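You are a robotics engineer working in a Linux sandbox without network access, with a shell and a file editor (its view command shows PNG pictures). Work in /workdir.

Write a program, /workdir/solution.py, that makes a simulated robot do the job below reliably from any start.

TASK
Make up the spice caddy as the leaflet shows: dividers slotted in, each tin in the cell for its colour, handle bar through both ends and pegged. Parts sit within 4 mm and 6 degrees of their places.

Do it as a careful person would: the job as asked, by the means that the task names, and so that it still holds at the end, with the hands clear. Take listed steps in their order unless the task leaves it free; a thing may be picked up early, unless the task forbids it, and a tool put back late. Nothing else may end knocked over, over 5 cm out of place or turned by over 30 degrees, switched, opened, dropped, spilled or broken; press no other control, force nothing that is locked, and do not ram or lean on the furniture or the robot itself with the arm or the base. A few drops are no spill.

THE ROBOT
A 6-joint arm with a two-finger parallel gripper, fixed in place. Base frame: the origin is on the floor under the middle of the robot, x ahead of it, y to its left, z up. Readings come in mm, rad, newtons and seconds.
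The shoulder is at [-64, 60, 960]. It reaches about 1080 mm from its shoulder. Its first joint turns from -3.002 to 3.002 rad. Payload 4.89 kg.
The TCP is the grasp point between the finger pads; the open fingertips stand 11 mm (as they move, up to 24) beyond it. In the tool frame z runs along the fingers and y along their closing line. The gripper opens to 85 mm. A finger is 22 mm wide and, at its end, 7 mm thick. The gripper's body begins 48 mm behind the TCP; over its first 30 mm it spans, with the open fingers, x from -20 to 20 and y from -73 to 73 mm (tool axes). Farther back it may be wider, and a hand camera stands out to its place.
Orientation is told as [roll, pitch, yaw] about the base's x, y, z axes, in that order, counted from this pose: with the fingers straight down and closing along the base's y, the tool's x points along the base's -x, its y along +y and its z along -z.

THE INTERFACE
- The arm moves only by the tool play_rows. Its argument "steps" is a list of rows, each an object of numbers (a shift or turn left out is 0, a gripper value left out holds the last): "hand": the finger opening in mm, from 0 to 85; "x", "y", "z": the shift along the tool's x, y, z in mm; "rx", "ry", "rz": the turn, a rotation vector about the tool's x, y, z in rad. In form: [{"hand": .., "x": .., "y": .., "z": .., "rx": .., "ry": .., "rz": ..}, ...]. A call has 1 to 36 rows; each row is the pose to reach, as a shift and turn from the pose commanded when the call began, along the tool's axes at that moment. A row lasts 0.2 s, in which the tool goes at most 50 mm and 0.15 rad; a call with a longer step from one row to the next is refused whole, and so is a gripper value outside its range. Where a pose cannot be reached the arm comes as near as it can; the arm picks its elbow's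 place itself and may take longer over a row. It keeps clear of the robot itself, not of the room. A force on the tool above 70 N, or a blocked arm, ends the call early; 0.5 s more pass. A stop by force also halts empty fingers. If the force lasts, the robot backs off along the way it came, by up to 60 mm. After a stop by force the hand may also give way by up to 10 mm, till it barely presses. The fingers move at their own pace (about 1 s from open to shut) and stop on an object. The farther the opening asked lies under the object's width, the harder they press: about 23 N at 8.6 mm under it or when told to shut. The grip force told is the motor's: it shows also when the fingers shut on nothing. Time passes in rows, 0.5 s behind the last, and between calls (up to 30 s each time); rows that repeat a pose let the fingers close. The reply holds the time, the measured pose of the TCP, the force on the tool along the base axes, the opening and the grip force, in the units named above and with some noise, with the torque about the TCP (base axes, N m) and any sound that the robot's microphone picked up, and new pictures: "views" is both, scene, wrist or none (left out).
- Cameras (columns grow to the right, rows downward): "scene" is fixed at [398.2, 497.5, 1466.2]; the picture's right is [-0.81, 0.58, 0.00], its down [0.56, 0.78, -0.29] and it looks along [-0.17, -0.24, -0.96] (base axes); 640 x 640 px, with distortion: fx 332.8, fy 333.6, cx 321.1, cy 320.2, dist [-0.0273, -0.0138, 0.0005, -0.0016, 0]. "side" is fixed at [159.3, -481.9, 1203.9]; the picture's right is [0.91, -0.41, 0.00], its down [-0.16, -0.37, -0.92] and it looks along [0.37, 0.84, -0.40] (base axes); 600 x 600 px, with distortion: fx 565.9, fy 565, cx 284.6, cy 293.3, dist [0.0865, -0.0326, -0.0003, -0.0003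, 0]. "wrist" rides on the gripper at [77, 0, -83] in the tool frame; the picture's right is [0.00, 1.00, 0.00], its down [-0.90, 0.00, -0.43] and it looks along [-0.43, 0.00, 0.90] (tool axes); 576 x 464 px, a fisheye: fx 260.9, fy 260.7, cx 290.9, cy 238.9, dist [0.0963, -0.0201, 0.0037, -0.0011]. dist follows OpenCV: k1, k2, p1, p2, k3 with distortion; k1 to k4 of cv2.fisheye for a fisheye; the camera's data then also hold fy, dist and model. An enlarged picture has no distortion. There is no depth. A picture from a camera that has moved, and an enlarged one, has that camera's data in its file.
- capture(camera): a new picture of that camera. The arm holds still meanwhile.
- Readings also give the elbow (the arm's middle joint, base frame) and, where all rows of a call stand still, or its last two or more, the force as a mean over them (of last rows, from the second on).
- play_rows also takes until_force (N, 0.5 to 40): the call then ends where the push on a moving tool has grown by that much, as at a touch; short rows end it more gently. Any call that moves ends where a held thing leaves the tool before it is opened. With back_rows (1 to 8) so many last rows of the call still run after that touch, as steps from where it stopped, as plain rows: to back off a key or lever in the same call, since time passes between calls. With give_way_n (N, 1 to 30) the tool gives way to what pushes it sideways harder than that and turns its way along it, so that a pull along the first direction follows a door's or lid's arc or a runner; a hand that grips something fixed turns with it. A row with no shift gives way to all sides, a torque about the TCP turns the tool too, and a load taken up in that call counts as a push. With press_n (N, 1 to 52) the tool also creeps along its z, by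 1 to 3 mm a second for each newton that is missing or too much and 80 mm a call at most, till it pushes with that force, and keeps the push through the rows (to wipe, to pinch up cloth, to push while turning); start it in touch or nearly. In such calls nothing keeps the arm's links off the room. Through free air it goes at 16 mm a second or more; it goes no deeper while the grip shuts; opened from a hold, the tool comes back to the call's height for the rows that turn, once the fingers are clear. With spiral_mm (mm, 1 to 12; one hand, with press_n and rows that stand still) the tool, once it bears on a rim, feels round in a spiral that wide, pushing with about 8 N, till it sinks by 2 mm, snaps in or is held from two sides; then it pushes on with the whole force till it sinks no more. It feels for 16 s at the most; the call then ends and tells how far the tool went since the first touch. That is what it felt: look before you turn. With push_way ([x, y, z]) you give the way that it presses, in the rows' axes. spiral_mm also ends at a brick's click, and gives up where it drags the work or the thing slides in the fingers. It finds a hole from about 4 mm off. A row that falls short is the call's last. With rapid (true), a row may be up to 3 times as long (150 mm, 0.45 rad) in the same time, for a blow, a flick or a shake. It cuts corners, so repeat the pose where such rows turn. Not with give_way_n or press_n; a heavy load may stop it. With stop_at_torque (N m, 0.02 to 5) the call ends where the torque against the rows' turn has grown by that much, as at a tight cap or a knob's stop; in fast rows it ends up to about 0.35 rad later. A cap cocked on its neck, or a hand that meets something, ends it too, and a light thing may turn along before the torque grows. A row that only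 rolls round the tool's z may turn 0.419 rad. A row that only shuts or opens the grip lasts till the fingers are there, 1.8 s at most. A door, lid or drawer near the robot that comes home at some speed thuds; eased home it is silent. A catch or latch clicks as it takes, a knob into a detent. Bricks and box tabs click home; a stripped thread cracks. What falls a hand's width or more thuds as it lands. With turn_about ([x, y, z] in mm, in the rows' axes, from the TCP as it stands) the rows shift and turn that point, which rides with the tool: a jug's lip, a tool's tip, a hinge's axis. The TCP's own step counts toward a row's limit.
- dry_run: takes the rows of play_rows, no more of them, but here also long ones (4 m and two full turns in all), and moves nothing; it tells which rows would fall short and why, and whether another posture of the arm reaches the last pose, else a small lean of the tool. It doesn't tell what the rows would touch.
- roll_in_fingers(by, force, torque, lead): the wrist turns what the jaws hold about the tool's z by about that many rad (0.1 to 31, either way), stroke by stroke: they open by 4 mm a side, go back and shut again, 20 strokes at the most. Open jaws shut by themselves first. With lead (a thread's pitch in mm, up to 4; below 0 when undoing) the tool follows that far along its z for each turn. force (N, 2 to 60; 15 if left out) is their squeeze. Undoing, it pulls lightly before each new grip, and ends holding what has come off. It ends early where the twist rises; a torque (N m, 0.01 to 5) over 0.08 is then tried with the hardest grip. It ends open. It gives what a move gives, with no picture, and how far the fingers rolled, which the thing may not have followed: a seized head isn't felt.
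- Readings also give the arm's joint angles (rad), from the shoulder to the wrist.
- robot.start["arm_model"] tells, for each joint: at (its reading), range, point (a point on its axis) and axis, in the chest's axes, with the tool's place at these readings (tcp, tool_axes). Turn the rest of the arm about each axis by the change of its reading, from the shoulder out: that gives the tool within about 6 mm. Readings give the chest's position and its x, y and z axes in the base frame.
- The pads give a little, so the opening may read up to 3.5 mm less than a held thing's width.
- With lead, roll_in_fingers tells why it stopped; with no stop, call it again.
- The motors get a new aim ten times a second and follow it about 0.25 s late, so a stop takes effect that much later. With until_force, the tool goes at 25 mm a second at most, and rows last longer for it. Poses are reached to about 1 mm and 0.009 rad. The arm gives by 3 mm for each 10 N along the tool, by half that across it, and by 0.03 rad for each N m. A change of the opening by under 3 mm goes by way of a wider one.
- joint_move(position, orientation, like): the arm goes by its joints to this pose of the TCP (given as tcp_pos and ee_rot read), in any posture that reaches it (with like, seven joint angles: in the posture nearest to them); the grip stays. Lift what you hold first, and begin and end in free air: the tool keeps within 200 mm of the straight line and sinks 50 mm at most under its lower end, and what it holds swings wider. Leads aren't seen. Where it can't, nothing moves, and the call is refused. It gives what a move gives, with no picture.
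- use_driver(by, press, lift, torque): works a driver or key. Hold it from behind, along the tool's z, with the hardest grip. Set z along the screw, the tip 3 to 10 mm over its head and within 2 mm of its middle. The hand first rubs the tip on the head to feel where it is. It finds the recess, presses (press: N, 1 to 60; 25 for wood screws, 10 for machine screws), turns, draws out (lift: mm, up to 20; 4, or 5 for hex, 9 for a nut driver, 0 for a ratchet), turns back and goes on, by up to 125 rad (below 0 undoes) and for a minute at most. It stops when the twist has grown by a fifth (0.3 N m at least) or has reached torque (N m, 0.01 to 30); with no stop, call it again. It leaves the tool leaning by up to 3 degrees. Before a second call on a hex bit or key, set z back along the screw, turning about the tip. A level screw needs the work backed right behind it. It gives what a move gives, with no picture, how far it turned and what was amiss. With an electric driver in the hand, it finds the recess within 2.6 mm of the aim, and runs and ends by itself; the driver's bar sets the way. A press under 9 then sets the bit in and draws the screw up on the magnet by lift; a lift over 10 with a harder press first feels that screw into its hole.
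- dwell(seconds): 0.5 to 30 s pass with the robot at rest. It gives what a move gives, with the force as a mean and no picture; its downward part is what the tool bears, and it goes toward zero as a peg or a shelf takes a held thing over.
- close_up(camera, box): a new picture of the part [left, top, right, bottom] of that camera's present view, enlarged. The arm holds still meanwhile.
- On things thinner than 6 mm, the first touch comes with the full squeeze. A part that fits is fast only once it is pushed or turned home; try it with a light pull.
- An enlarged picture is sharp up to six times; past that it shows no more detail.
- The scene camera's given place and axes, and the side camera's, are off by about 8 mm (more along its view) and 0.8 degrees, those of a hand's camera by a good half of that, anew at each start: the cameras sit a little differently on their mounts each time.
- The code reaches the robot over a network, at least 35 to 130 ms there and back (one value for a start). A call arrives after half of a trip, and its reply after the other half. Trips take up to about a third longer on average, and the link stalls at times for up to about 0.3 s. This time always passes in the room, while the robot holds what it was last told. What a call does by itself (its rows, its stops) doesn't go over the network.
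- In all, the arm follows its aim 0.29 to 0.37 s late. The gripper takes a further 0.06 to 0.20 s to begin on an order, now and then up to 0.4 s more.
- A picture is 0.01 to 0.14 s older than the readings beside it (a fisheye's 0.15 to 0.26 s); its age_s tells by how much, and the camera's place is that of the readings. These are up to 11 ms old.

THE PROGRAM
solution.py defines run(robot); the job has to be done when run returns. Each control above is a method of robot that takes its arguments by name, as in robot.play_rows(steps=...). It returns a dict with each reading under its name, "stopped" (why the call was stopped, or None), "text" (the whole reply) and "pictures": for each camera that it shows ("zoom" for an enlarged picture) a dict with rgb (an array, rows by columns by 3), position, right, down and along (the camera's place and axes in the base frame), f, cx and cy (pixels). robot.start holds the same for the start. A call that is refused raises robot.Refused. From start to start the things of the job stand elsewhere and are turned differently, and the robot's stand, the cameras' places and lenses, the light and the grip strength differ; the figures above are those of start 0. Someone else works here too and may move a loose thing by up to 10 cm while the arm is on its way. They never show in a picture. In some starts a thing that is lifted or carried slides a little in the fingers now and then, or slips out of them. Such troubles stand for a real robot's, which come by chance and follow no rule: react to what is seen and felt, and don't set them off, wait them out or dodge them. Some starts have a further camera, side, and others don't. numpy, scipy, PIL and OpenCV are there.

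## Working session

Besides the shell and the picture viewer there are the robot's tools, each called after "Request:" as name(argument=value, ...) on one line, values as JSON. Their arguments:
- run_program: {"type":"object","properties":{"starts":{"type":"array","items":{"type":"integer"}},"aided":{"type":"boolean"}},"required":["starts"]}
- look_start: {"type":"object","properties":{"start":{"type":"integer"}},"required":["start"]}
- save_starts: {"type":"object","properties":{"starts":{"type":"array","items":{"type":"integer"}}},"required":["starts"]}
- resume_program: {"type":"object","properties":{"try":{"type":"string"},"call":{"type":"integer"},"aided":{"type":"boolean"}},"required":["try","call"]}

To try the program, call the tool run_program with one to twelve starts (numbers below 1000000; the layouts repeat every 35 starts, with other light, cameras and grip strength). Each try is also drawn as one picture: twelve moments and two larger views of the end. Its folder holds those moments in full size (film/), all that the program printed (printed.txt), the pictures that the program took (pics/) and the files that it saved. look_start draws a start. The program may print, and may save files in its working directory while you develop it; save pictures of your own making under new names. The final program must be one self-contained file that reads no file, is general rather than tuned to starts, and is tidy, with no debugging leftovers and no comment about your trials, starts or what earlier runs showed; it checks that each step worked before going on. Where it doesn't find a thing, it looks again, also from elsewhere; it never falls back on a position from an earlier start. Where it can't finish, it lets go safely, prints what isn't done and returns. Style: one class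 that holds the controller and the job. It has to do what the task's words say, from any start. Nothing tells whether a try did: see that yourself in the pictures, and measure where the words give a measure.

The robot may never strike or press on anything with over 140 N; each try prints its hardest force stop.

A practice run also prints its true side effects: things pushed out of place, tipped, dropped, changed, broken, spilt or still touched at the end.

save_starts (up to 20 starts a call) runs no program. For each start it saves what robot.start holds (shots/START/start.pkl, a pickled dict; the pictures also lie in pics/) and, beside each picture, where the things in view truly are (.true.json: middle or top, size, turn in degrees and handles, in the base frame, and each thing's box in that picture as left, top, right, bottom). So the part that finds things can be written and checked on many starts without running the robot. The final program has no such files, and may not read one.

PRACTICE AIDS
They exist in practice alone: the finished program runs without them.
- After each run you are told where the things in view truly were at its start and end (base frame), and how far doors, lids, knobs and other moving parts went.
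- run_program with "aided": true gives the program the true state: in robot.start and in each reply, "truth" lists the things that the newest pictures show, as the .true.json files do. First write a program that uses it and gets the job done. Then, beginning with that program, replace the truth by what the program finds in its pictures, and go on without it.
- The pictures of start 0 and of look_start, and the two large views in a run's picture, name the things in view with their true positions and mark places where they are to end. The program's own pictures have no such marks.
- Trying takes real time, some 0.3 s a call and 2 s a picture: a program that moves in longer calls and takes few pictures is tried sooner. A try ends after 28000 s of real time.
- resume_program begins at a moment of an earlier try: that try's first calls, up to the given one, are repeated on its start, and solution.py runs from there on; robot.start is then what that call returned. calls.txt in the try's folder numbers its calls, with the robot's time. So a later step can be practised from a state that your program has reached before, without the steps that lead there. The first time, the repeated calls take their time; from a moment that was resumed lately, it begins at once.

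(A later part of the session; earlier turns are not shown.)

```bash
cd /workdir; cat src/n_track.py src/p_plan.py
```

```text
    # ------------------------------------------------------------ keeping track of things

    def take_stock(self, views, area, least_fit, askew=None):
        """Gives the parts whose places are unknown those that the pictures show. The kind `askew` may lie anyhow."""
        for kind in ('tin', 'bar', 'long divider', 'short divider', 'peg'):
            wanted = [part for part in self.parts if part.kind == kind and part.pose is None]
            if not wanted:
                continue
            shape, colours, solids = SHAPES[kind], {part.colour for part in wanted}, self.obstacles()
            hunches = [(guesses(views, shape, resting, area), 0.03) for resting in shape.rests]
            if kind == askew:
                hunches += [(guesses(views, shape, resting, area), 0.1) for resting in shape.falls]
                hunches.append((free_guesses(views, shape, colours, area, solids[len(self.bench):]), 0.1))
            seen = [sighting for sighting in sightings(views, shape, colours, hunches, solids, 10 + len(wanted))
                    if sighting.fit > least_fit]
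            costs = [[10 * colour_error(sighting.rgb, part.colour) ** 2 - 2 * sighting.fit
                      + (gap(sighting.pose, part.seat)[0] / 3000) ** 2 for sighting in seen] for part in wanted]
            for row, column in zip(*linear_sum_assignment(costs)):
                wanted[row].pose = face_up(seen[column].pose) if kind == 'bar' else seen[column].pose
                note('found', wanted[row].name, seen[column].pose[:3, 3], seen[column].pose[:3, 2], round(seen[column].fit, 2), round(colour_error(seen[column].rgb, wanted[row].colour), 2), len(seen))

    def get_bearings(self):
        """Finds the caddy, calibrates the wrist camera and finds the parts."""
        overview = self.find_caddy()
        views = [view for spot in SURVEY for view in self.look_round(spot)]
        self.work, self.mount, fit = calibrate([overview, *views], self.work, (14, 10, 7, 5, 3, 2, 1.5, 1, 1))
        note('calib', six(self.work), six(self.mount), round(fit, 2))
        if fit < 0.5:
            raise Trouble('the wrist camera could not be calibrated')
        self.bench += find_leaflet([overview, *views])
        mat = plane_grid(np.add(MAT, (10, -10, 10, -10)), 25, 0.0).reshape(-1, 3)
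        grey = colour_seen(views, np.hstack([mat, np.tile(Z, (len(mat), 1))]), pose(), self.obstacles())
        self.cast[:] = grey / grey.mean()
        self.take_stock(views, np.array([-290, 300, -560, 560]), 0.55)

    def review(self, views, parts):
        """Checks the caddy and some parts against pictures; parts that are not borne out count as lost."""
        self.track_caddy(views)
        for part in parts:
            points, solids = apply(part.pose, part.shape.skin), self.obstacles(part)
            seen = [view for view in views if in_sight(view, points, solids).mean() > (0.15 if part.done else 0.6)]
            if len(seen) > 1 and not self.measure(part, seen, FREELY):
                self.lose(part, 'it has moved')

    def search(self, part):
        """Looks for a part round where it was last, and then ever farther from there."""
        first = [] if part.last is None else [part.last[:2]]
        spots = sorted(SURVEY + OUTSKIRTS, key=lambda spot: sum(np.linalg.norm(spot - place) for place in first))
        visits = []
        for spot in first + spots:
            visits.append((self.look_round(spot), np.repeat(spot, 2) + np.array([-170, 170, -170, 170])))
            self.review(visits[-1][0], filter(self.loose, self.parts))
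            self.take_stock(*visits[-1], 0.68, part.kind)
            if part.pose is not None:
                return
        for visit in visits:
            self.take_stock(*visit, 0.55, part.kind)
            if part.pose is not None:
                return
        raise Impasse('it was not found')

    def lose(self, part, why):
        note('lose', part.name, why)
        part.last, part.pose, part.done = part.pose[:3, 3], None, False
        return Trouble(why)

    def track_caddy(self, views, starts=()):
        """Follows the caddy, which stands loose on the mat, and all that is in it."""
        tops = [apply(part.seat, edge) for part in self.parts if part.done and part.kind == 'short divider'
                for edge in frame_edges(-SHORT[0] / 2, SHORT[0] / 2, -2.5, 2.5, 18)]
        outline = np.vstack([CADDY_OUTLINE, along_edges(tops, 4)])
        solids = self.obstacles() + (moved(self.held.shape.bodies, self.tool @ self.in_hand) if self.held else [])
        if sum(in_sight(view, apply(self.caddy, outline[:, :3]), solids).sum() for view in views) < 80:
            return

        def fitted(start, reaches, drift):
            blinds = solids if start is self.caddy else moved(CADDY, start)
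            return fit_shape(views, lambda eye: outline, shifted(start, -start[2, 3] * Z), reaches + (2.5, 1.5, 1),
                             [drift, drift, 0.4, 0, 0, drift / 250], blinds)

        place, fit = fitted(self.caddy, (), 0.3 if len(views) > 1 or 'divider' in self.held.kind else 0)
        for start, reaches in itertools.product((self.caddy, *starts), ((4,), (8, 6, 4), (20, 14, 10, 6, 4))):
            other, other_fit = fitted(start, reaches, reaches[0] / 2)
            if other_fit > fit + 0.08:
                place, fit = other, other_fit
        note('caddy', six(place), round(fit, 2))
        self.caddy_lost = fit < 0.45
        if not self.caddy_lost:
            for part in self.parts:
                if part.done:
                    part.pose = place @ inverse(self.caddy) @ part.pose
            self.caddy = place

    def search_caddy(self):
        """Finds the caddy again after it has been shifted."""
        views = self.look_round(self.caddy[:2, 3])
        rims = CADDY_OUTLINE[(CADDY_OUTLINE[:, 2] == RIM_Z) & (CADDY_OUTLINE[:, 5] == 0)]
        matches = [(score.max(), pose(grid.reshape(-1, 3)[score.argmax()], turn(Z, yaw)))
                   for yaw, grid, score in match_edges(views, rims, (-280, 280, -400, 400), 3, np.arange(-25, 26) / 40)]
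        self.track_caddy(views, [place for _, place in sorted(matches, key=lambda match: -match[0])[:3]])
        if self.caddy_lost:
            raise Trouble('the caddy was not found again')

    def close_up(self, part):
        """A close-up of a part and a little of what is round it."""
        return self.picture(apply(part.pose, part.shape.skin + 12 * np.sign(part.shape.skin)))

    def measure(self, part, views, spread, *alternatives):
        """Corrects a part's pose from pictures; tells whether they show it near there, or near an alternative."""
        reaches, solids = part.shape.detail * np.array([2, 1.4, 1, 0.6, 0.4, 0.3]), self.obstacles(part)
        fits = [(*fit_shape(views, part.shape.outline, start, reaches[first:], spread, solids), start is part.pose)
                for start in (part.pose, *alternatives) for first in (0, 3)]
        place, fit, _ = max(fits, key=lambda result: result[1] + 0.06 * result[2])
        note('measure', part.name, place[:3, 3] - part.pose[:3, 3], six(place @ inverse(part.pose))[3:], round(fit, 2), len(views))
        if fit > 0.45:
            part.pose = place
        return fit > 0.45

    def find_holes(self, bar):
        """Sees which faces of the bar have the peg holes, and rolls its pose to match."""
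        views = [self.look(apply(bar.pose, side * PEG_HOLE * X), 50) for side in (1, -1)]
        top = face_up(bar.pose)
        patch, contrast = np.array([3.3 * heading(a) + 8 * Z for a in around(12)]), 0
        for view, side in zip(views, (1, -1)):
            hole, wood = (sample(view.lab, project(view, apply(top, patch + side * x * X))) for x in (PEG_HOLE, PEG_HOLE - 13))
            contrast += np.linalg.norm(hole - np.median(wood, 0), axis=1).mean() / np.linalg.norm(np.median(wood, 0)) / 2
        note('holes', round(contrast, 2))
        bar.pose = top if contrast > 0.15 else top @ pose(rotation=turn(X, np.pi / 2))

    def check_hold(self):
        """Sees how the held part sits in the fingers, where it may have slid or turned."""
        part = self.held
        part.pose = self.tool @ self.in_hand
        view = self.close_up(part)
        tool, solids = self.tool, self.obstacles()

        def fitted(start, reaches, play):
            place, _ = fit_shape([view], part.shape.outline, start, reaches + (1.5, 1, 0.7),
                                 [play, 0.5, play, 0.002, play / 80, 0.004], solids, tool @ pose(12 * Z))
            return place, closeness(view, part.shape.outline, place, solids)

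        least, margin = (6, 0.1) if 'divider' in part.kind else (2, 0.05)
        place, score = fitted(tool @ self.in_hand, (), 0.3)
        slid = max((fitted(tool @ pose(slide * self.sag) @ self.in_hand, (), 0.3) for slide in range(least, 21, 2)),
                   key=lambda result: result[1])
        note('in hand', part.name, round(score, 2), 'slid', six(inverse(tool) @ slid[0] @ inverse(self.in_hand))[[0, 2]], round(slid[1], 2), self.opening)
        if slid[1] > score + margin:
            place, score = slid
        loose = max((fitted(place, (3, 2), 2), fitted(place, (10, 7, 5, 3, 2), 5)), key=lambda result: result[1])
        note('   loose', six(inverse(tool) @ loose[0] @ inverse(self.in_hand)), round(loose[1], 2), 'TAKEN' * int(loose[1] > score + 2 * margin), 'SLID' * (place is slid[0]))
        if loose[1] > score + 2 * margin:
            place, score = loose
        if score > 0.35:
            self.in_hand = inverse(tool) @ place
        return view


    # ------------------------------------------------------------ where parts can go

    def seat_of(self, part):
        """Where a part belongs; a peg goes by the bar's hole."""
        seat = self.caddy @ part.seat
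        if part.kind != 'peg':
            return seat
        holes = apply(self.bar.pose, [(-PEG_HOLE, 0, 0), (PEG_HOLE, 0, 0)])
        return pose([*min(holes, key=lambda hole: np.linalg.norm(hole - seat[:3, 3]))[:2], seat[2, 3]], seat[:3, :3])

    def ways_in(self, part):
        """The goals that bring a part into its seat, or the bar through the first hole."""
        seat = self.seat_of(part)
        if part.kind == 'short divider':    # one end dips into its slot first and finds the slot's back
            stages = ((0, 80, 0.12), (-2, 53, 0.12), (-2, 39.4, 0.12), (1, 39, 0.12), (1.3, 30, 0), (0, 26, 0), (0, 0, 0))
            return [goal([seat @ pose((side * x, 0, rise - 18), turn(Y, side * dip)) @ pose(18 * Z)
                          for x, rise, dip in stages], 22, [1.2 * Y]) for side in (1, -1)]
        if part.kind == 'long divider':     # it comes down aslant, clear of the end boards
            return [goal([seat @ pose(rise * Z, turn(Z, side * yaw))
                          for yaw, rise in ((0.35, 110), (0.35, 45), (0, 45), (0, 0))], 13, [1.2 * X, 1.2 * Y])
                    for side in (1, -1)]
        if part.kind == 'bar':
            return [goal([seat @ pose(side * back * X) for back in (385, 358, 153)], 25, [3 * Z, 2 * Y]) for side in (1, -1)]
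        if part.kind == 'tin':
            return [goal(from_above(seat, (110, 90, 45, 0)), 22, [3 * X, 3 * Y])]
        return into_hole(seat, 0)

    def open_places(self, part, rotation, height, swings):
        """Poses in which a part can rest on a few open spots of the mat, swung by given angles from facing the robot."""
        solids = [body for body in self.obstacles(part) if body.high[2] > 5]
        spots, chosen = [], []
        for spot in plane_grid(np.add(MAT, (40, -39, 40, -39)), 20, 0.0).reshape(-1, 3):
            joints = self.solve(pose(spot + 90 * Z, TOOL_DOWN))
            if joints is not None and 0.9 < joints[2] < 2.4 and clearance(spot[None] + 6 * Z, solids, 50) > 40:
                spots.append((clearance(spot[None] + 80 * Z, solids, 90) - np.linalg.norm(spot) / 20, spot))
        for _, spot in sorted(spots, key=lambda option: -option[0]):
            if all(np.linalg.norm(spot - other) > 90 for other in chosen):
                chosen.append(spot)
        places = [pose(spot + height * Z, turn(Z, swing + np.arctan2(*self.homeward(spot)[1::-1])) @ rotation)
                  for spot in chosen[:4] for swing in swings]
        return [place for place in places if clearance(apply(place, part.shape.skin), solids) > 12]

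    def stopovers(self, part):
        """The goals where a part can be put down for a new grip, those nearest to being done first."""
        if part.kind == 'tin':
            lying = self.open_places(part, LYING, 21.7, (0, 0.6, -0.6, 1.2, -1.2, 1.8, -1.8))
            return ([goal(from_above(place), 18, rank=1) for place in self.open_places(part, np.eye(3), 40, [0])]
                    + [goal(from_above(place), 18, rank=2) for place in lying])
        if part.kind == 'peg':
            return ([stop for holder in PEG_HOLDERS for stop in into_hole(pose((*holder, HOLDER_TOP + 8)), 1)]
                    + [goal(from_above(place), 18, rank=2) for place in self.open_places(part, LYING, 7, (0, 1, -1))])
        if part.kind == 'bar':              # set down on an edge across the end boards, it topples onto its next face
            stand, ridge = pose((*BAR_STAND, 18), turn(Z, np.pi / 2)), shifted(self.seat_of(part), 29.8 * Z)
            return [goal(from_above(stand), 18, rank=1)] + [
                goal(from_above(ridge @ pose((0, -4.3 * side, 2.7), turn(X, 0.45 * side))), 18, rank=2, rest=ridge, slack=30)
                for side in (1, -1)]
        stands, length = [pose((*LONG_STAND, 18), turn(Z, np.pi / 2))], LONG[0]
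        if part.kind == 'short divider':
            stands, length = [pose((*stand, 18)) for stand in SHORT_STANDS], SHORT[0]
        sidesteps, things = [1.6 * Y, 3.2 * Y, 4.8 * Y], self.obstacles(part)[len(self.bench):]
        goals = [goal(from_above(stand), 7, sidesteps, 1) for stand in stands]
        goals += [goal(from_above(clip @ pose(length / 2 * Z, turn(Y, side * np.pi / 2))), 7, sidesteps, 2)
                  for clip in CLIPS for side in (1, -1)]
        goals += [goal(from_above(place), 18, rank=3) for side in (1, -1)
                  for place in self.open_places(part, turn(X, side * np.pi / 2), 2.5, (0, 0.8, -0.8, np.pi / 2))]
        return [stop for stop in goals if clearance(apply(stop.rest, part.shape.skin), things) > 10]

    # ------------------------------------------------------------ choosing grasps

    def effort(self, stages, solids, limit):
        """How awkward a series of tool poses, each with its opening, is; infinite where it exceeds the limit."""
        total = 0.0
        for tool, opening in stages:
            joints = self.solve(tool) if tool[2, 2] < -0.25 else None
            if joints is None:
                return np.inf
            posture = 10 * max(0, 0.5 - joints[2]) + 0.05 * joints[5] ** 2 + 2 * (1 + tool[2, 2])
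            room = self.room(joints, solids, opening) if posture < limit else 0
            total = max(total, posture + max(0, 10 - room) ** 2 / 8)
            if room < 1.5 or total >= limit:
                return np.inf
        return total

    def best_pick(self, part, way, solids, limit):
        """The least awkward grasp that holds a part in a given way."""
        best = Record(cost=limit, tool=None)
        for angle, (play, extra) in itertools.product(part.shape.turns, ((16, 0), (8, 2.5))):
            tool, opening = part.pose @ pose(rotation=turn(Z, angle)) @ way.tool, min(85, way.width + play)
            stages = [(tool, way.width), *((tool @ pose(-back * Z), opening) for back in (0, 25, HOVER)),
                      (shifted(tool, 40 * Z), way.width)]
            extra += 5 * sum(np.linalg.norm((miss - tool)[:3, 3]) < 20 and abs(miss[:3, 1] @ tool[:3, 1]) > 0.99
                             for miss in self.misses)
            cost = extra + self.effort(stages, solids, best.cost - extra)
            if cost < best.cost:
                best = Record(cost=cost, tool=tool, opening=opening, width=way.width, angle=angle, way=way)
        return best

    def best_put(self, part, way, target, solids, limit):
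        """The least awkward of a part's turns in which to bring it, held in a given way, along a goal's route."""
        best = Record(cost=limit, route=None)
        for angle in part.shape.turns:
            route = [place @ pose(rotation=turn(Z, angle)) for place in target.route]
            tools = [place @ way.tool for place in route[::-1]]
            stages = [(tools[0] @ pose(-back * Z), min(85, way.width + target.slack)) for back in (0, 25, HOVER)]
            carried = ((tool, way.width) for a, b in zip(tools, tools[1:]) for tool in line(a, b, 25, 0.2))
            cost = self.effort(itertools.chain(stages, carried), solids, best.cost)
            if cost < best.cost:
                best = Record(cost=cost, route=route, rest=target.rest @ pose(rotation=turn(Z, angle)))
        return best

    def plan(self, part, goals, limit=AWKWARD):
        """The next move on the best way to a part's seat, or None. A way costs as much as its worst move, and a
        little more for each stopover."""
        solids, picks, best = self.obstacles(part), {}, None
        for target in goals:
            if best and target.rank and limit < (8 if part.kind == 'tin' else 22) + 5 * best.goal.rank:
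                break
            toll = 3 * (target.rank > 0) + gap(target.route[-1], target.rest)[0] / 2
            for way in sorted(part.shape.holds if target.rank < 2 else part.shape.side_holds, key=lambda way: way.cost):
                grip_cost = way.cost / 2 if target.rank else way.cost
                allowed = limit - toll - grip_cost
                if allowed <= 0 or (target.cost or 0) >= limit - toll:
                    break
                if id(way) not in picks:
                    picks[id(way)] = self.best_pick(part, way, solids, limit - way.cost / 2)
                pick = picks[id(way)]
                put = pick.cost < allowed and self.best_put(part, way, target, solids, allowed - pick.cost)
                if not put or put.route is None:
                    continue
                if target.cost is None:
                    with supposing(part, target.rest):
                        onward = self.plan(part, [other for other in goals if other.rank < target.rank])
                    target.cost = onward.cost if onward else np.inf
                cost = max(grip_cost + pick.cost + put.cost, target.cost) + toll
                if cost < limit:
                    best, limit = Record(cost=cost, pick=pick, goal=Record(**{**vars(target), **vars(put)})), cost - 0.1
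        return best

    def plan_for(self, part):
        """Plans for a part, which trades places with an identical one if that is easier to take."""
        best = self.plan(part, self.ways_in(part) + self.stopovers(part))
        for twin in filter(self.loose, self.parts):
            if (twin.kind, twin.colour) == (part.kind, part.colour) and twin is not part:
                part.pose, twin.pose = twin.pose, part.pose
                easier = self.plan(part, self.ways_in(part), best.cost - 1 if best else AWKWARD)
                if not easier:
                    part.pose, twin.pose = twin.pose, part.pose
                best = easier or best
        return best
```

```bash
cd /workdir; cat src/m_arm.py; cat w/n.sh; cat w/lib.py; cat w/dev.py; cat w/x3.py
```

```text
class Trouble(Exception):
    """A step did not go as it should."""


class Impasse(Trouble):
    """A step cannot be done, and trying again would not help."""


class CaddyMaker:
    """Controls the robot and does the job."""

    def __init__(self, robot):
        self.robot = robot
        self.lens = make_view(robot.start['pictures']['wrist'])
        self.base = pose(np.add(robot.start['chest position'], robot.start['arm_model']['point'][0]))
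        self.work = pose()          # the work frame in the base frame
        self.mount = pose()         # the wrist camera's true pose in its told one
        self.trim = pose()          # the tool's pose by the camera's readings, in the one by its own
        self.cast = np.ones(3)      # the colour that grey has in the wrist pictures
        self.bench = []
        self.caddy = None           # the caddy's pose
        self.caddy_lost = False
        self.parts = kit()
        self.misses = []            # the tool poses of grasps that failed
        self.held = None
        self.in_hand = pose()       # the held part's pose in the tool frame
        self.sag = Z                # the way in which it would slide there
        self.bite = 0.0             # the opening with which it was taken
        self.reply = robot.start
        self.aim = self.reading     # the commanded pose, in the base frame

    # ------------------------------------------------------------ readings and reach

    @property
    def reading(self):
        return pose(self.reply['tcp_pos'], Rotation.from_euler('xyz', self.reply['ee_rot']).as_matrix() @ TOOL_DOWN)

    @property
    def tool(self):
        return inverse(self.work) @ self.reading @ self.trim

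    @property
    def commanded(self):
        return inverse(self.work) @ self.aim @ self.trim

    @property
    def joints(self):
        return np.delete(self.reply['joint angles'], 2)

    @property
    def opening(self):
        return float(np.clip(self.reply['gripper_width'], 0, 85))

    @property
    def force(self):
        return self.work[:3, :3].T @ self.reply['force']

    def solve(self, tool):
        return arm_joints(inverse(self.base) @ self.work @ tool)

    def tool_at(self, joints):
        return inverse(self.work) @ self.base @ arm_links(joints)[0]

    def homeward(self, point):
        return unit((apply(inverse(self.work), self.base[:3, 3]) - point) * [1, 1, 0])

    def obstacles(self, *but):
        others = [part for part in self.parts if part.pose is not None and all(part is not p for p in (self.held, *but))]
        caddy = [] if self.caddy is None else moved(CADDY, self.caddy)
        return self.bench + caddy + [body for part in others for body in part_solids(part)]

    def room(self, joints, solids, opening, load=None):
        """The least distance of arm, hand and load from the solids, and of hand and load from the forearm."""
        origin = inverse(self.work) @ self.base
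        tool, spines = arm_links(joints)
        skin = hand_skin(round(opening)) if load is None else np.vstack([hand_skin(round(opening)), load])
        return min(clearance(apply(origin @ tool, skin), solids),
                   cdist(apply(tool, skin[::3]), spines[0][6:]).min() - LINK_RADII[0],
                   *(clearance(apply(origin, spine), solids, radius + 30) - radius
                     for spine, radius in zip(spines, LINK_RADII)))

    # ------------------------------------------------------------ moving

    def play(self, poses, hand=None, **options):
        """Moves through the poses, one per row; tells whether the move ran to its end."""
        corners = [self.aim] + [self.work @ target @ inverse(self.trim) for target in poses]
        path = [step for a, b in zip(corners, corners[1:]) for step in line(a, b, 48, 0.14)]
        for first in range(0, len(path), 36):
            targets = path[first:first + 36]
            steps = [inverse(self.aim) @ target for target in targets]
            rows = [dict(zip(('x', 'y', 'z', 'rx', 'ry', 'rz'), map(float, [*step[:3, 3], *rotvec(step[:3, :3])])))
                    for step in steps]
            if hand is not None:
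                rows = [dict(row, hand=float(hand)) for row in rows]
            self.reply = self.robot.play_rows(steps=rows, **options)
            stop = str(self.reply['stopped'] or '')
            if not stop and ('out of reach' in self.reply['text'] or gap(targets[-1], self.reading)[0] > 20):
                stop = 'the arm fell short'
            if not stop:
                trust = 0.8 if gap(targets[-1], self.reading)[0] > 2.5 else 0.2
                self.aim = blend(targets[-1], self.reading, trust * (np.linalg.norm(self.force) < 2.5))
            elif "row's line" in stop:
                passed = [step for a, b in zip([self.aim, *targets], targets) for step in line(a, b, 0.2, 0.002)]
                self.aim = min(passed, key=lambda step: np.hypot(*np.multiply(gap(step, self.reading), (1, 60))))
            else:
                self.aim = self.reading
            if self.held and (self.opening < self.bite - 3.3 or 'left the tool' in stop):
                part = self.held
                self.let_go(self.bite + 8)
                raise self.lose(part, 'it slipped out of the fingers')
            if stop:
                return False
        return True

    def grip(self, opening):
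        self.reply = self.robot.play_rows(steps=[{'hand': float(np.clip(opening, 0, 85))}] * 2)
        if self.reply['stopped']:
            self.aim = self.reading

    def feel(self, targets, force):
        """Moves straight from pose to pose unless something pushes back; tells whether it arrived."""
        corners = [self.commanded, *targets]
        return self.play([step for a, b in zip(corners, targets) for step in line(a, b, 7, 0.04)], until_force=force)

    def raised(self, tool, height):
        """Joint angles for the pose at that height, drawn toward the robot as far as its reach demands."""
        for pull in range(0, 500, 20):
            joints = self.solve(shifted(tool, max(height - tool[2, 3], 0) * Z + pull * self.homeward(tool[:3, 3])))
            if joints is not None:
                return joints
        return None

    def rows_through(self, corners):
        """Joint angles, one set per row, for a smooth move that rounds the given corners."""
        path = np.array(corners)
        for _ in range(4):
            cuts = np.stack([0.75 * path[:-1] + 0.25 * path[1:], 0.25 * path[:-1] + 0.75 * path[1:]], 1)
            path = np.vstack([path[0], cuts.reshape(-1, 6), path[-1]])
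        poses = [arm_links(joints)[0] for joints in path]
        pace = (30 if self.held else 42, 0.12)
        rows = np.cumsum([0] + [max(np.divide(gap(a, b), pace)) + 1e-6 for a, b in zip(poses, poses[1:])])
        ramp = np.arange(int(rows[-1]) + 4) + 0.5
        speeds = np.minimum(np.minimum(ramp, ramp[::-1]) / 3, 1)
        stations = np.cumsum(speeds) / speeds.sum() * rows[-1]
        return np.column_stack([np.interp(stations, rows, column) for column in path.T])

    def detours(self, start, goal):
        """Ever bolder lists of joint angles to pass on the way, each with how fast the way should gain room."""
        ends, chance = [self.tool_at(start), self.tool_at(goal)], np.random.default_rng(0)
        top = max(end[2, 3] for end in ends)
        for caution in (0.12, 0.03, 0.0):
            yield [], caution
            for rise, repeats in itertools.product((30, 60, 100, 160, 240), (1, 2)):
                vias = [self.raised(end, min(top + rise, max(top, 400))) for end in ends for _ in range(repeats)]
                if all(via is not None for via in vias):
                    yield vias, caution
            for boldness in np.linspace(0.08, 0.3, 120):
                vias = [start, goal] + boldness * chance.normal([0, -1.2, 0, 0, 0, 0], 0.4, (2, 6))
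                yield np.clip(vias, JOINT_LOW, JOINT_HIGH).repeat(2, 0), caution

    def travel(self, target, hand=None):
        """Moves to a pose by a way that keeps clear of everything known."""
        start, goal = self.joints, self.solve(target)
        if goal is None:
            raise Trouble('a pose is out of reach')
        solids, opening = self.obstacles(), max(self.opening, hand or 0)
        load = apply(self.in_hand, self.held.shape.skin) if self.held else None
        ends = [(self.tool_at(joints), self.room(joints, solids, opening, load)) for joints in (start, goal)]

        def clear(joints, caution):
            tool = self.tool_at(joints)
            needed = min(22, *(room - 2 + caution * gap(tool, end)[0] for end, room in ends))
            return self.room(joints, solids, opening, load) >= needed

        for vias, caution in self.detours(start, goal):
            rows = self.rows_through([start, *vias, goal])
            if all(clear(joints, caution) for joints in np.vstack([rows, (rows[1:] + rows[:-1]) / 2])):
                if not self.play([self.tool_at(joints) for joints in rows] + [target] * 2, hand):
                    raise Trouble(f"a move was stopped: {self.reply['stopped']}")
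                return
        raise Trouble('no clear way was found')

    # ------------------------------------------------------------ looking

    def picture(self, points=None):
        """A wrist picture; given points, a close-up that takes them in."""
        if points is None:
            picture = self.robot.capture(camera='wrist')['pictures']['wrist']
        else:
            size = np.array(self.lens.rgb.shape[1::-1])
            pixels = np.clip(project(self.lens, points, self.tool @ CAMERA @ self.mount), 0, size)
            half = np.clip(np.ptp(pixels, axis=0).max() / 2, 48, 180)
            middle = np.clip((pixels.min(0) + pixels.max(0)) / 2, half, size - half)
            box = [int(value) for value in (*(middle - half), *(middle + half))]
            picture = self.robot.close_up(camera='wrist', box=box)['pictures']['zoom']
        view = make_view(picture)
        view.pose, view.cast = inverse(self.work) @ view.told @ self.mount, self.cast
        self.trim = inverse(self.reading) @ view.told @ inverse(CAMERA)
        mask_hand(view, self.opening, self.mount, 2.5)
        return view

    def look(self, target, radius, earlier=(), distance=250, rather=Z):
        """Takes a close-up of a place, from a direction unlike those of the earlier views."""
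        solids = self.obstacles()
        blinds = [body for body in solids if clearance(target[None], [body]) > 12]
        spots = target + np.array([0.5 * min(radius, 40) * heading(a) for a in around(6)])
        load = apply(self.in_hand, self.held.shape.skin) if self.held else None
        options = []
        for tilt, bearing in [(0, 0), *itertools.product((0.25, 0.5, 0.75, 1.0), around(12))]:
            lean = turn(heading(bearing), tilt)
            eye = target + distance * lean[:, 2]
            cost = 4 * np.linalg.norm(lean[:, 2] - rather) ** 2 + 6 * hidden(spots, eye, blinds).mean()
            cost += sum(3 * np.exp(-(np.linalg.norm(unit(view.pose[:3, 3] - target) - lean[:, 2]) / 0.4) ** 2)
                        for view in earlier)
            for yaw in around(8):
                rotation = lean @ turn(Z, yaw) @ turn(Y, CAMERA_PITCH - 0.25) @ TOOL_DOWN
                joints = self.solve(pose(eye - rotation @ CAMERA_PLACE, rotation))
                if joints is not None and joints[2] > 0.3:
                    options.append((cost + 0.3 * abs(joints - self.joints).max() + 0.1 * abs(joints[5]), joints))
        for _, joints in sorted(options, key=lambda option: option[0]):
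            if self.room(joints, solids, self.opening, load) >= 25 and self.tool_at(joints)[2, 3] > 125:
                self.travel(self.tool_at(joints))
                return self.picture(target + radius * np.vstack([np.eye(3), -np.eye(3)]) @ self.tool[:3, :3].T)
        raise Trouble('a place cannot be looked at')

    def look_round(self, spot):
        """Close-ups that show a stretch of the table from three sides."""
        views = []
        for _ in range(3):
            views.append(self.look(np.array([*spot, 30.0]), 175, views, SEARCH_DISTANCE))
        return views

    def find_caddy(self):
        """Sets the work frame from a wrist picture taken high over the table."""
        guess = find_mat(make_view(self.robot.start['pictures']['scene']))
        bearing = np.arctan2(*(guess[1::-1, 3] - self.base[1::-1, 3]))
        self.play(line(self.tool, shifted(self.tool, (MAT_HEIGHT + 400 - self.tool[2, 3]) * Z), 40))
        for angle in (bearing, bearing + 0.2, 0.0, 0.5, -0.5):
            place = self.base[:3, 3] * [1, 1, 0] + 520 * heading(angle) + (MAT_HEIGHT + 460) * Z
            self.travel(pose(place, turn(Z, angle / 2) @ turn(Y, -0.15) @ TOOL_DOWN), 85)
            view = self.picture()
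            work, _, fit = calibrate([view], find_mat(view), (12, 8, 5, 3))
            if fit > 0.4:
                self.work, self.caddy = work, pose()
                self.bench = bench_solids() + moved([block(*PEDESTAL), block(*MAST)], inverse(work))
                return view
        raise Trouble('the caddy was not found')

#!/bin/bash
tr -s ' ' < /workdir/runs/$1/notes.txt | sed -e 's/\[ /[/g' -e 's/ \]/]/g' -e 's/\. / /g' -e 's/\.\]/]/g' -e 's/-0\([] ]\)/0\1/g' -e 's/stopped in row [0-9]*: the force.*/F/' | cut -c1-140
import os; os.environ['OPENBLAS_NUM_THREADS']='1'
import glob,time
from ld import *
import os
_s=''.join(open(f).read() for f in sorted(glob.glob('/workdir/src/[a-z]_*.py'))); _f='/tmp/all%d.py'%os.getpid(); open(_f,'w').write(_s); exec(compile(_s,_f,'exec'))
def twork(i):
    T,O,R,a=truth(i); return pose(O+R@[120,0,0],R)
def draw(v,P,k=2,im=None,col=(0,255,0)):
    if im is None: im=cv2.resize((v.rgb[...,::-1]*255).astype(np.uint8),None,fx=k,fy=k,interpolation=cv2.INTER_CUBIC)
    for u in (project(v,P)+.5)*k-.5:
        if abs(u).max()<5000: cv2.circle(im,(int(round(u[0]*4)),int(round(u[1]*4))),4,col,-1,cv2.LINE_AA,2)
    return im
def wv(c,w=85):
    v=make_view(c); mask_hand(v,w,np.eye(4),6); return v
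def six(t): return np.r_[t[:3,3],rotvec(t[:3,:3])*1000]
def survey(i,names=('survey','high')):
    C=pickle.load(open('/workdir/w/calib.pkl','rb')); w,m=C[i]; V=[]
    for l in load(i)['log']:
        if l['name'] in names:
            v=make_view(l['pic']); mask_hand(v,85,m,3); v.pose=inverse(w)@v.told@m; V.append(v)
    T=[dict(t,p=apply(inverse(w),t['centre'])) for t in truth(i)[0]]
    return V,T
def runlog(d):
    d='/workdir/runs/'+d; D=pickle.load(open(d+'/log.pkl','rb'))
    F=iter([f for f in sorted(glob.glob(d+'/pics/*.png'),key=lambda f:int(f.split('/')[-1].split('_')[0])) if '/000_' not in f])
    for n,kw,o in D['log']:
        for k,c in o['pictures'].items(): c['file']=next(F,None)
    return D
def withrgb(c): return dict(c,rgb=cv2.imread(c['file'])[...,::-1])
SV=['006_start2']+['007_start%d'%i for i in (1,21,33,26,4,16,20)]
def zsurvey(d,n=25):
    D=runlog(d); w,m=pickle.load(open(f'/workdir/runs/{d}/calib.pkl','rb')); V=[]
    for _,kw,o in D['log']:
        for c in o['pictures'].values():
            if len(V)<n: v=make_view(withrgb(c)); mask_hand(v,85,m,3); v.pose=inverse(w)@v.told@m; V.append(v)
    T=[dict(t,p=apply(inverse(w),t['centre'])) for t in truth(int(d.split('start')[1]))[0]]
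    return V[1:],T
np.set_printoptions(precision=1,suppress=True,linewidth=200)
def note(*a): print(*a)
def state(d,n=None):
    import copy
    D=runlog(d); S=D['states']; n=max(k for k in S if n is None or k<=n); d=copy.deepcopy(S[n])
    j=CaddyMaker.__new__(CaddyMaker); vars(j).update(d); j.held=None; vars(j).setdefault('misses',[]); j.D=D; j.n=n
    j.parts=[Record(**{**vars(k),**p}) for k,p in zip(kit(),d['parts'])]; j.lens=Record(rgb=np.zeros(d['lensshape']),**d['lens'])
    return j
def viewat(j,n):
    """view of call n (1-based count as in notes)"""
    o=j.D['log'][n-1][2]; v=make_view(withrgb(list(o['pictures'].values())[0])); v.pose=inverse(j.work)@v.told@j.mount; v.cast=j.cast
    w=[x[2]['gripper_width'] for x in j.D['log'][:n] if 'gripper_width' in x[2]][-1]; mask_hand(v,min(max(w,0),85),j.mount,2.5); return v
def P(j,name): return next(p for p in j.parts if name in p.name)

import pickle as _pk, time as _tm, traceback as _tb, copy as _cp, base64 as _b64, zlib as _zl
np.set_printoptions(precision=1,suppress=True,linewidth=200)
def six(t): return np.r_[t[:3,3],rotvec(t[:3,:3])*1000]
_LOG=[]; _F=[None]; _ST={}; _RESUME=None
def note(*a):
    print(f'[{len(_LOG)}]',*a,file=_F[0],flush=True)
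def _strip(o): return dict(o,pictures={k:{a:b for a,b in c.items() if a!='rgb'} for k,c in (o.get('pictures') or {}).items()})
def _snap(j):
    d={k:v for k,v in vars(j).items() if k not in ('robot','parts','held','reply','lens','get_bearings')}
    d['parts']=[{k:v for k,v in vars(p).items() if k!='shape'} for p in j.parts]; d['reply']=_strip(j.reply)
    d['lens']={k:v for k,v in vars(j.lens).items() if k not in ('rgb','lab','usable')}; d['lensshape']=j.lens.rgb.shape
    return _cp.deepcopy(d)
def _restore(d,robot):
    j=CaddyMaker.__new__(CaddyMaker); d=_cp.deepcopy(d); vars(j).update(d); j.robot=robot; j.held=None; vars(j).setdefault('misses',[])
    j.parts=[Record(**{**vars(k),**p}) for k,p in zip(kit(),d['parts'])]; j.lens=Record(rgb=np.zeros(d['lensshape']),**d['lens'])
    return j
_adv=CaddyMaker.advance
def _advance(self,part,*a,**k):
    _ST[len(_LOG)]=_snap(self); return _adv(self,part,*a,**k)
CaddyMaker.advance=_advance
class Logged:
    def __init__(s,robot): s.r=robot; s.start=robot.start; s.Refused=robot.Refused
    def __getattr__(s,name):
        def call(**kw):
            o=getattr(s.r,name)(**kw)
            _LOG.append((name,kw,_strip(o)))
            return o
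        return call
_run=run
def run(robot):
    _F[0]=open('notes.txt','w'); t=_tm.time()
    try:
        if _RESUME:
            j=_restore(_pk.loads(_zl.decompress(_b64.b64decode(_RESUME))),Logged(robot)); j.reply=robot.start; j.aim=j.aim if gap(j.aim,j.reading)[0]<2 else j.reading; j.get_bearings=lambda:None; j.work_through()
        else: _run(Logged(robot))
    except Exception: note(_tb.format_exc()[-600:]); print(_tb.format_exc().strip().split("\n")[-1])
    finally: _pk.dump(dict(start=robot.start,log=_LOG,states=_ST),open('log.pkl','wb'))
    print('calls',len(_LOG),'real',round(_tm.time()-t),'cpu',round(_tm.process_time()))

_se=CaddyMaker.search
def _search(self,part):
    _ST[len(_LOG)]=_snap(self); note('search',part.name,part.last); return _se(self,part)
CaddyMaker.search=_search
import builtins as _bi
_INJ=[None]; _RNG=[None]; _P={'tin':.35,'short divider':.6,'long divider':.6,'bar':.6,'peg':.6}; _CNT={}
_gr=CaddyMaker.grasp
def _grasp(self,part,pick):
    if _RNG[0] is None: _RNG[0]=np.random.default_rng(int(abs(self.mount[0,3])*1e6))
    _INJ[0]=None; ok=_gr(self,part,pick)
    if ok and _RNG[0].random()<_P[part.kind] and _CNT.get(part.name,0)<1 and not (part.kind=='bar' and self.threaded(part)):
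        _INJ[0]=[int(_RNG[0].integers(3,10)),self.bite]; _CNT[part.name]=1
    return ok
CaddyMaker.grasp=_grasp
def _play_rows(s,**kw):
    hit=False
    if _INJ[0] and 'until_force' not in kw:
        k,b=_INJ[0]; rows=kw['steps']
        if k<len(rows):
            kw=dict(steps=rows[:k]+[dict(r,hand=min(85,b+8)) for r in (rows+rows[-1:])[k:k+2]]); _INJ[0]=None; hit=True; note('INJECT',k)
        else: _INJ[0][0]-=len(rows)
    o=s.r.play_rows(**kw)
    if hit: o=dict(o,stopped='left the tool')
    _LOG.append(('play_rows',kw,_strip(o))); return o
Logged.play_rows=_play_rows
_fi=CaddyMaker.fit_in
def _fit_in(self,part):
    _fi(self,part)
    if not part.done: note('FAILED',part.name); _bi.print('FAILED',part.name); part.done=part.kind!='bar' and not self.held; part.pose=pose((0,3000,0)) if part.pose is None else part.pose
CaddyMaker.fit_in=_fit_in
def print(*a,**k):
    if 'file' in k or 'slipped' not in str(a[0]): _bi.print(*a,**k)
```

```bash
cd /workdir; sed -n 1,135p src/a_geom.py; grep -n "^def \|^[A-Z_, ]* = " src/a_geom.py | sed -n '40,200p' | cut -c1-110
```

```text
"""Makes up the spice caddy: dividers, tins, handle bar and pegs.

Lengths are in mm. Once the caddy is found, all poses (4 x 4 matrices) are in the work frame: its origin is
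under the middle of the caddy on the top of the mat, x runs from the caddy's front to its back, z is up.
"""
import itertools
from contextlib import contextmanager, suppress
from functools import lru_cache
from types import SimpleNamespace as Record

import cv2
import numpy as np
from scipy import fft, ndimage
from scipy.optimize import linear_sum_assignment
from scipy.spatial import ConvexHull
from scipy.spatial.distance import cdist
from scipy.spatial.transform import Rotation

X, Y, Z = np.eye(3)

# The kit.
MAT_HEIGHT = 750.0                      # over the floor; a first guess that the survey refines
TABLE_Z = -10.0
TABLE = (-280, 510, -595, 595)
MAT = (-200, 130, -360, 360)
FLOOR_Z, RIM_Z = 18.0, 54.0             # the caddy's floor and the top of its walls
END_IN, END_OUT = 147.6, 159.1          # the faces of its end boards
END_OUTLINE = [(-69.2, 0), (-69.2, 66), (-21.7, 156), (-12.8, 161.8), (12.8, 161.8), (21.7, 156), (69.2, 66),
               (69.2, 0)]
HOLE_Z = 140.0
SLOTS = (-87.0, -29.0, 29.0, 87.0)
CELL_X, CELL_Y = (30.0, -30.0), (116.0, 58.0, 0.0, -58.0, -116.0)
SHORT, LONG, BAR = np.array([123.0, 5, 36]), np.array([293.0, 5, 36]), np.array([380.0, 16, 16])
SHORT_STANDS = [(-130.0, y) for y in (-268.0, -222.0, 222.0, 268.0)]
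LONG_STAND, BAR_STAND = (-120.0, 0.0), (-172.0, 0.0)
PEG_HOLDERS, HOLDER_TOP = [(-150.0, -322.0), (-150.0, 322.0)], 25.0
LEAFLET = [(0, -210, -5), (0, 210, -5), (149, 210, 253), (149, -210, 253)]      # from the middle of its foot
PEG_HOLE = 170.5                        # from the middle of the bar
TIN = ((-40.0, 40.0, 22.0),)                            # cylinders round the axis: from, to, radius
PEG = ((-32.0, -8.0, 4.0), (-8.0, 8.0, 7.0))            # counted from the middle of the head
TIN_PROFILE = ((-40, 19), (-38, 21.4), (25, 21.4), (25, 21.9), (39.5, 22))      # heights and radii
PEG_PROFILE = ((-31.7, 2.3), (-25, 3.9), (-7.6, 3.9), (-7.6, 6.8), (6.6, 6.8), (7.8, 5.7))

# The leaflet's plan, back row first and each row from the left, with each colour's hue, saturation and lightness.
ROWS = (('black', 'green', 'pink', 'white', 'blue'), ('red', 'yellow', 'purple', 'orange', 'teal'))
COLOURS = {'black': (30, 0.2, 0.26), 'green': (112, 0.48, 0.52), 'pink': (352, 0.4, 0.72), 'white': (33, 0.18, 0.75),
           'blue': (224, 0.47, 0.53), 'red': (6, 0.77, 0.7), 'yellow': (45, 0.8, 0.77), 'purple': (280, 0.41, 0.52),
           'orange': (26, 0.77, 0.9), 'teal': (177, 0.48, 0.5),
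           'brass': (39, 0.77, 0.6), 'walnut': (22, 0.5, 0.6), 'birch': (38, 0.32, 0.75)}

# The robot.
TOOL_DOWN = np.diag([-1.0, 1.0, -1.0])
UPPER_ARM, FOREARM, WRIST_SIDE, WRIST_AHEAD, TOOL_LENGTH = 425.0, 392.0, 134.0, 100.0, 242.0
LINK_RADII = (66.0, 41.0, 47.0)         # of the forearm, the first wrist link and the rest of the wrist
JOINT_LOW = np.array([-2.9, -1.2, 0.12, -0.9, 0.35, -2.98])
JOINT_HIGH = np.array([1.9, 1.9, 2.72, 4.2, 2.79, 2.98])
PEDESTAL, MAST = ((-170, -215, 0), (175, 215, 815)), ((-175, -175, 0), (-70, -90, 1700))     # with room to spare
CAMERA_PLACE, CAMERA_PITCH = np.array([77.0, 0.0, -82.0]), 0.4442
SEARCH_DISTANCE = 390.0
HOVER = 70.0                            # the hand's distance from a grasp for the last look
SURVEY = [(-130, -370), (90, -370), (30, -110), (-130, -125), (-130, 125), (30, 110), (90, 370), (-130, 370)]
OUTSKIRTS = [(x, y) for x in (-130, 100, 320) for y in (-500, 500)] + [(300, -300), (300, 300)]
LEVEL, FREELY = (5, 5, 0.4, 0.003, 0.003, 0.05), (4, 4, 3, 0.05, 0.05, 0.05)     # how a part may shift and turn
AWKWARD = 45.0                          # the cost at which a plan is given up


# ---------------------------------------------------------------- poses

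def unit(v):
    return v / np.maximum(np.linalg.norm(v, axis=-1, keepdims=True), 1e-9)


def turn(axis, angle=1.0):
    return cv2.Rodrigues(np.asarray(axis, float) * angle)[0]


def rotvec(rotation):
    return Rotation.from_matrix(rotation).as_rotvec()


def pose(place=(0, 0, 0), rotation=None):
    result = np.eye(4)
    result[:3, 3] = place
    if rotation is not None:
        result[:3, :3] = rotation
    return result


def inverse(t):
    return pose(-t[:3, :3].T @ t[:3, 3], t[:3, :3].T)


def apply(t, points):
    return np.asarray(points, float) @ t[:3, :3].T + t[:3, 3]


def shifted(t, by):
    return pose(t[:3, 3] + by, t[:3, :3])


def turned(t, rotation, about):
    return pose(about + rotation @ (t[:3, 3] - about), rotation @ t[:3, :3])


def nudged(t, x):
    """The pose moved by a shift and a rotation vector, both in its own axes."""
    return t @ pose(x[:3], turn(x[3:6]))


def blend(a, b, share):
    step = rotvec(a[:3, :3].T @ b[:3, :3])
    return pose(a[:3, 3] + share * (b[:3, 3] - a[:3, 3]), a[:3, :3] @ turn(step, share))


def gap(a, b):
    """Distance and angle between two poses."""
    cosine = (np.trace(a[:3, :3].T @ b[:3, :3]) - 1) / 2
    return np.linalg.norm(a[:3, 3] - b[:3, 3]), np.arccos(np.clip(cosine, -1, 1))


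def line(a, b, step, angle_step=0.12):
    """Poses along the straight way from a (left out) to b."""
    distance, angle = gap(a, b)
    count = max(1, int(np.ceil(max(distance / step, angle / angle_step))))
    return [blend(a, b, k / count) for k in range(1, count + 1)]


def heading(angle):
    return np.array([np.cos(angle), np.sin(angle), 0.0])


def axis_frame(axis):
    """A rotation whose z is the given axis and whose y is level."""
    side = unit(np.cross(Z, axis)) if abs(axis[2]) < 0.9999 else Y
    return np.column_stack([np.cross(side, axis), side, axis])
81:def pose(place=(0, 0, 0), rotation=None):
89:def inverse(t):
93:def apply(t, points):
97:def shifted(t, by):
101:def turned(t, rotation, about):
105:def nudged(t, x):
110:def blend(a, b, share):
115:def gap(a, b):
121:def line(a, b, step, angle_step=0.12):
128:def heading(angle):
132:def axis_frame(axis):
138:def around(count):
142:def within(rectangle, points, margin=0.0):
148:def ground(points):
152:CAMERA = pose(CAMERA_PLACE, turn(Y, -CAMERA_PITCH) @ turn(Z, np.pi / 2))
157:def arm_joints(tool):
177:def arm_links(q):
192:def fingertip(opening):
197:def box_skin(low, high, step):
204:def round_skin(sections, step):
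212:def hand_skin(opening):
229:def solid(corners, margin=0.0):
236:def moved(solids, t):
245:def box_corners(low, high):
249:def block(low, high, margin=0.0):
253:def clearance(points, solids, enough=30.0):
268:def hidden(points, eye, solids):
282:def caddy_solids():
290:def bench_solids():
302:CADDY = caddy_solids()
303:CLIPS = [pose((x + d, y, 0)) for x, y in SHORT_STANDS for d in (-36.5, 36.5)]     # the two halves of each
```

```bash
cd /workdir; w/n.sh 031_start97 | grep -n "" | sed -n '14,140p' | grep -v "in hand\|loose" | cut -c1-130
```

```text
14:[51] found short divider 1 [-130.2 -268.1 18.3] [0 0 1] 0.88 0.12 4
15:[51] found short divider 2 [-130.2 -222.1 18.3] [0 0 1] 0.91 0.11 4
16:[51] found short divider 3 [-130.3 222.1 18.4] [0 0 1] 0.89 0.12 4
17:[51] found short divider 4 [-130.3 268.1 18.5] [0 0 1] 0.88 0.17 4
18:[51] found right peg [-214.1 -269.1 22.1] [0 0 1] 0.91 0.07 2
19:[51] found left peg [-124.2 349 32.8] [0 0 1] 0.92 0.01 2
20:[51] plan short divider 1 7.3 hold [-24.6 0 18.5 0 -840 0] 21 to 0 [0 -87 36]
21:[53] measure short divider 1 [1.6 0 -0.5] [-0.2 0.6 2.7] 0.94 1
22:[55] grasp short divider 1 [0.4 0.1 -1.3 2.4 -0.2 0.5] 5.0 [0.3 -0.2 0.1]
23:[56] INJECT 0
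24:[59] lose short divider 1 it slipped out of the fingers
25:[59] TROUBLE short divider 1 it slipped out of the fingers
26:[59] search short divider 1 [-126.5 223 77.1]
27:[65] caddy [-0.1 -0.2 0 0 0 -1.1] 0.77
28:[65] measure short divider 4 [0.1 -0.2 0] [1.3 -0.5 0.7] 0.89 3
29:[65] measure black tin [0.1 -0.1 -0.3] [3.9 -7.8 0.4] 0.93 3
30:[65] measure yellow tin [-0.1 -0.3 0.2] [1.1 -16.8 -5] 0.87 3
31:[65] measure left peg [0 -0.1 -1.3] [6.1 -2.9 -0.1] 0.85 3
32:[65] found short divider 1 [-127.4 221.9 18.5] [0 0 1] 0.91 0.15 1
33:[65] plan short divider 1 7.6 hold [-24.6 0 18.5 0 -840 0] 21 to 0 [-0.2 -87.2 36]
34:[67] measure short divider 1 [2.2 0.1 -0.6] [-0.4 0.9 1.4] 0.94 1
35:[69] grasp short divider 1 [1.2 -0.2 1.1 2.1 0.6 0.8] 4.7 [0.1 -0.1 0]
38:[73] caddy [0.9 -0.2 0.2 0 0 -0.7] 0.96
39:[74] guide [-0.1 -0.1 0.5 -4.1 -1.7 -3.2] [0.1 0.1 -0.2] True
42:[76] caddy [0.8 0 0.1 0 0 -0.9] 0.8
43:[77] guide [0.6 -0.1 0.2 6.5 -6.7 -0.9] [1.3 0.4 7.9] True
44:[80] measure short divider 1 [-0.1 -0.3 0] [-2.5 0.9 -2.2] 0.93 1
45:[80] seated? short divider 1 [-0.1 -0.3 0] [0.1 0.1]
46:[80] plan short divider 2 0.0 hold [0 0 23.3 0 0 0] 21 to 0 [0.8 -29 36.1]
47:[82] measure short divider 2 [0.6 0 -0.2] [4.2 -0.1 1] 0.96 1
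48:[84] grasp short divider 2 [-1.2 0.3 0.7 -0.6 -0.8 0.6] 4.9 [0.3 -0.6 -1.2]
51:[88] caddy [0.4 -0.1 0 0 0 0.3] 0.91
52:[89] guide [0.4 0.9 0.6 1.6 2.4 3.2] [-0.5 0.2 0.4] True
55:[91] caddy [0.2 -0.3 0 0 0 0.7] 0.93
56:[92] guide [-0.5 0.7 0.5 2.4 0.5 3.8] [-1.8 -1.8 7.4] True
57:[95] measure short divider 2 [-0.7 1 0] [15.9 -4.2 -1.8] 0.91 1
58:[95] seated? short divider 2 [-0.7 1 0] [-0.2 -0.9]
59:[95] plan short divider 3 0.0 hold [0 0 23.3 0 0 0] 21 to 0 [0.2 28.7 36]
60:[97] measure short divider 3 [0.5 0.2 -0.2] [0.6 0 -0.9] 0.93 1
61:[99] grasp short divider 3 [-0.1 0.2 0.8 -2.6 -0.2 -0.6] 4.8 [-0.5 0.6 -0.3]
64:[103] caddy [0.3 0.1 -0.1 0 0 0.1] 0.94
65:[104] guide [-0.8 -0.9 0.4 -1.2 -3 2.1] [0.3 -0.2 0.5] True
68:[106] caddy [0.1 0.1 0 0 0 0.2] 0.94
69:[107] guide [-0.4 -0.1 0.4 3.3 4.7 3.3] [0.9 -0.2 6.9] True
70:[110] measure short divider 3 [-0.5 -0.4 0] [0.2 -3.5 0.4] 0.91 1
71:[110] seated? short divider 3 [-0.5 -0.4 0] [-0.2 0]
72:[110] plan short divider 4 6.2 hold [-24.6 0 18.5 0 -840 0] 21 to 0 [0.1 87.1 36]
73:[112] measure short divider 4 [1.1 -0.3 -0.4] [-0.9 0.7 0.5] 0.95 1
74:[114] grasp short divider 4 [0 -0.9 0.1 -1 -0.2 3.7] 5.1 [1.1 -0.4 -0.6]
75:[115] INJECT 2
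76:[118] lose short divider 4 it slipped out of the fingers
77:[118] TROUBLE short divider 4 it slipped out of the fingers
78:[118] search short divider 4 [-126.7 271.1 128.4]
79:[124] caddy [0.2 0 0.2 0 0 -1.3] 0.78
80:[124] measure black tin [0.2 0.3 0.2] [0.1 2.7 1.2] 0.89 3
81:[124] measure yellow tin [0.2 0.4 -0.3] [0.1 14.7 2.7] 0.8 3
82:[124] measure teal tin [1.3 0.5 -0.8] [-7.7 26.9 -0.3] 0.83 2
83:[124] measure left peg [0.2 0.3 0.8] [3.7 7.9 -0.3] 0.89 3
84:[124] found short divider 4 [-131.4 250.3 11.4] [0 -0.9 -0.5] 0.8 0.1 1
85:[124] plan short divider 4 14.4 hold [-4.8 13.2 -7.4 -2000.1 -382.2 651.7] 49.85968850966158 to 2 [-166.5 -268 61.5]
86:[126] measure short divider 4 [1.1 -0.2 -0.4] [0.8 0.6 -1.9] 0.9 1
87:[128] grasp short divider 4 [-1.3 0 -0.4 1.2 -1.3 -4.3] 21.7 [0.5 -1.3 1.4]
88:[131] lose short divider 4 the fingers did not close on it as planned
89:[131] TROUBLE short divider 4 the fingers did not close on it as planned
90:[131] search short divider 4 [-130.3 250.2 10.9]
91:[137] caddy [0.1 -0.3 -0.1 0 0 -1.4] 0.85
92:[137] measure black tin [0 -0.1 -0.4] [0.6 -0.1 1.9] 0.87 3
93:[137] measure yellow tin [0.1 0 -1.1] [-1.6 63.5 13.2] 0.77 3
94:[137] measure left peg [-0.1 -0.1 -0.4] [-4.6 -12.3 -0.3] 0.86 3
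95:[137] found short divider 4 [-130.8 250.8 18.1] [0 0 1] 0.9 0.24 1
96:[137] plan short divider 4 6.2 hold [-24.6 0 18.5 0 -840 0] 21 to 0 [0.2 86.7 35.9]
97:[139] measure short divider 4 [1.3 0.1 -0.2] [-0.9 0.8 2.3] 0.86 1
98:[141] grasp short divider 4 [0 -0.2 -0.5 -0.2 -3.3 -2.2] 4.6 [0 0.7 0.4]
101:[145] caddy [0.7 -0.2 0.2 0 0 0.3] 0.87
102:[146] guide [0 1.2 0.6 2.2 -5.5 -0.9] [-0.7 -0.4 0] True
105:[148] caddy [0.7 -0.3 0.1 0 0 1.3] 0.85
106:[149] guide [0.3 -0.1 0.4 -1.1 -1.7 -0.2] [0.9 0.2 5.4] True
107:[152] measure short divider 4 [-0.4 -0.1 0] [5.4 1 0.9] 0.89 1
108:[152] seated? short divider 4 [-0.4 -0.1 0] [0.1 -0.3]
109:[164] caddy [0 -0.1 0 0 0 0.2] 0.92
110:[164] measure short divider 1 [-0.8 0.3 -0.2] [4.7 -0.7 -1.1] 0.88 4
111:[164] measure short divider 2 [-0.3 -0.4 0] [-13.2 4 1.5] 0.85 6
112:[164] measure short divider 3 [-0.7 0.3 0] [5.2 3.8 -0.5] 0.84 6
113:[164] measure short divider 4 [-0.5 -0.1 0] [-10.3 -1.3 0.4] 0.8 6
114:[164] seated? short divider 1 [-0.9 0 -0.2] [0 -0.1]
115:[164] seated? short divider 2 [-1 0.7 0] [0 -0.2]
116:[164] seated? short divider 3 [-1.2 -0.1 0] [0 -0.3]
117:[164] seated? short divider 4 [-0.9 -0.2 0] [0 0.3]
118:[164] plan long divider 0.2 hold [0 0 23.3 0 0 0] 21 to 0 [0 -0.1 36]
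119:[166] measure long divider [-0.2 0 0.1] [0.1 -0.2 -0.3] 0.98 1
120:[168] grasp long divider [0.6 -0.8 0.9 0.9 0.9 -1.9] 4.6 [0.5 0.5 0.2]
121:[169] INJECT 0
122:[172] lose long divider it slipped out of the fingers
123:[172] TROUBLE long divider it slipped out of the fingers
124:[172] search long divider [-116.2 0.8 77.5]
125:[178] caddy [-0.1 -0.2 -0.2 0 0 0.2] 0.91
126:[178] measure handle bar [-0.3 -0.4 -0.7] [2.5 36.2 -1.8] 0.85 3
127:[178] found long divider [-119.8 0.4 18] [0 0 1] 0.93 0.19 1
128:[178] plan long divider 0.2 hold [0 0 23.3 0 0 0] 21 to 0 [-0.1 -0.2 35.8]
129:[180] measure long divider [0.1 -0.1 0.1] [-0.1 -0.1 0.2] 0.98 1
130:[182] grasp long divider [0 0 0.3 3.4 -4.2 1.5] 4.5 [0 -0.4 0.3]
133:[186] caddy [-0.1 -0.2 0.5 0 0 -1.1] 0.94
134:[187] guide [-1.2 -0.3 0.6 -0.1 2.5 -1] [-0.1 0.3 -1.2] True
137:[189] caddy [-0.2 0.1 0.2 0 0 -1.2] 0.93
138:[190] guide [0.3 -0.6 10.6 0 -4.8 1.7] [-0.1 0.8 1.8] False
139:[191] guide [0.4 -0.7 10.6 -2 -4.8 1.7] [1.2 -1.2 0.3] False
140:[198] caddy [-0.1 0.4 0.6 0 0 -0.7] 0.87
```

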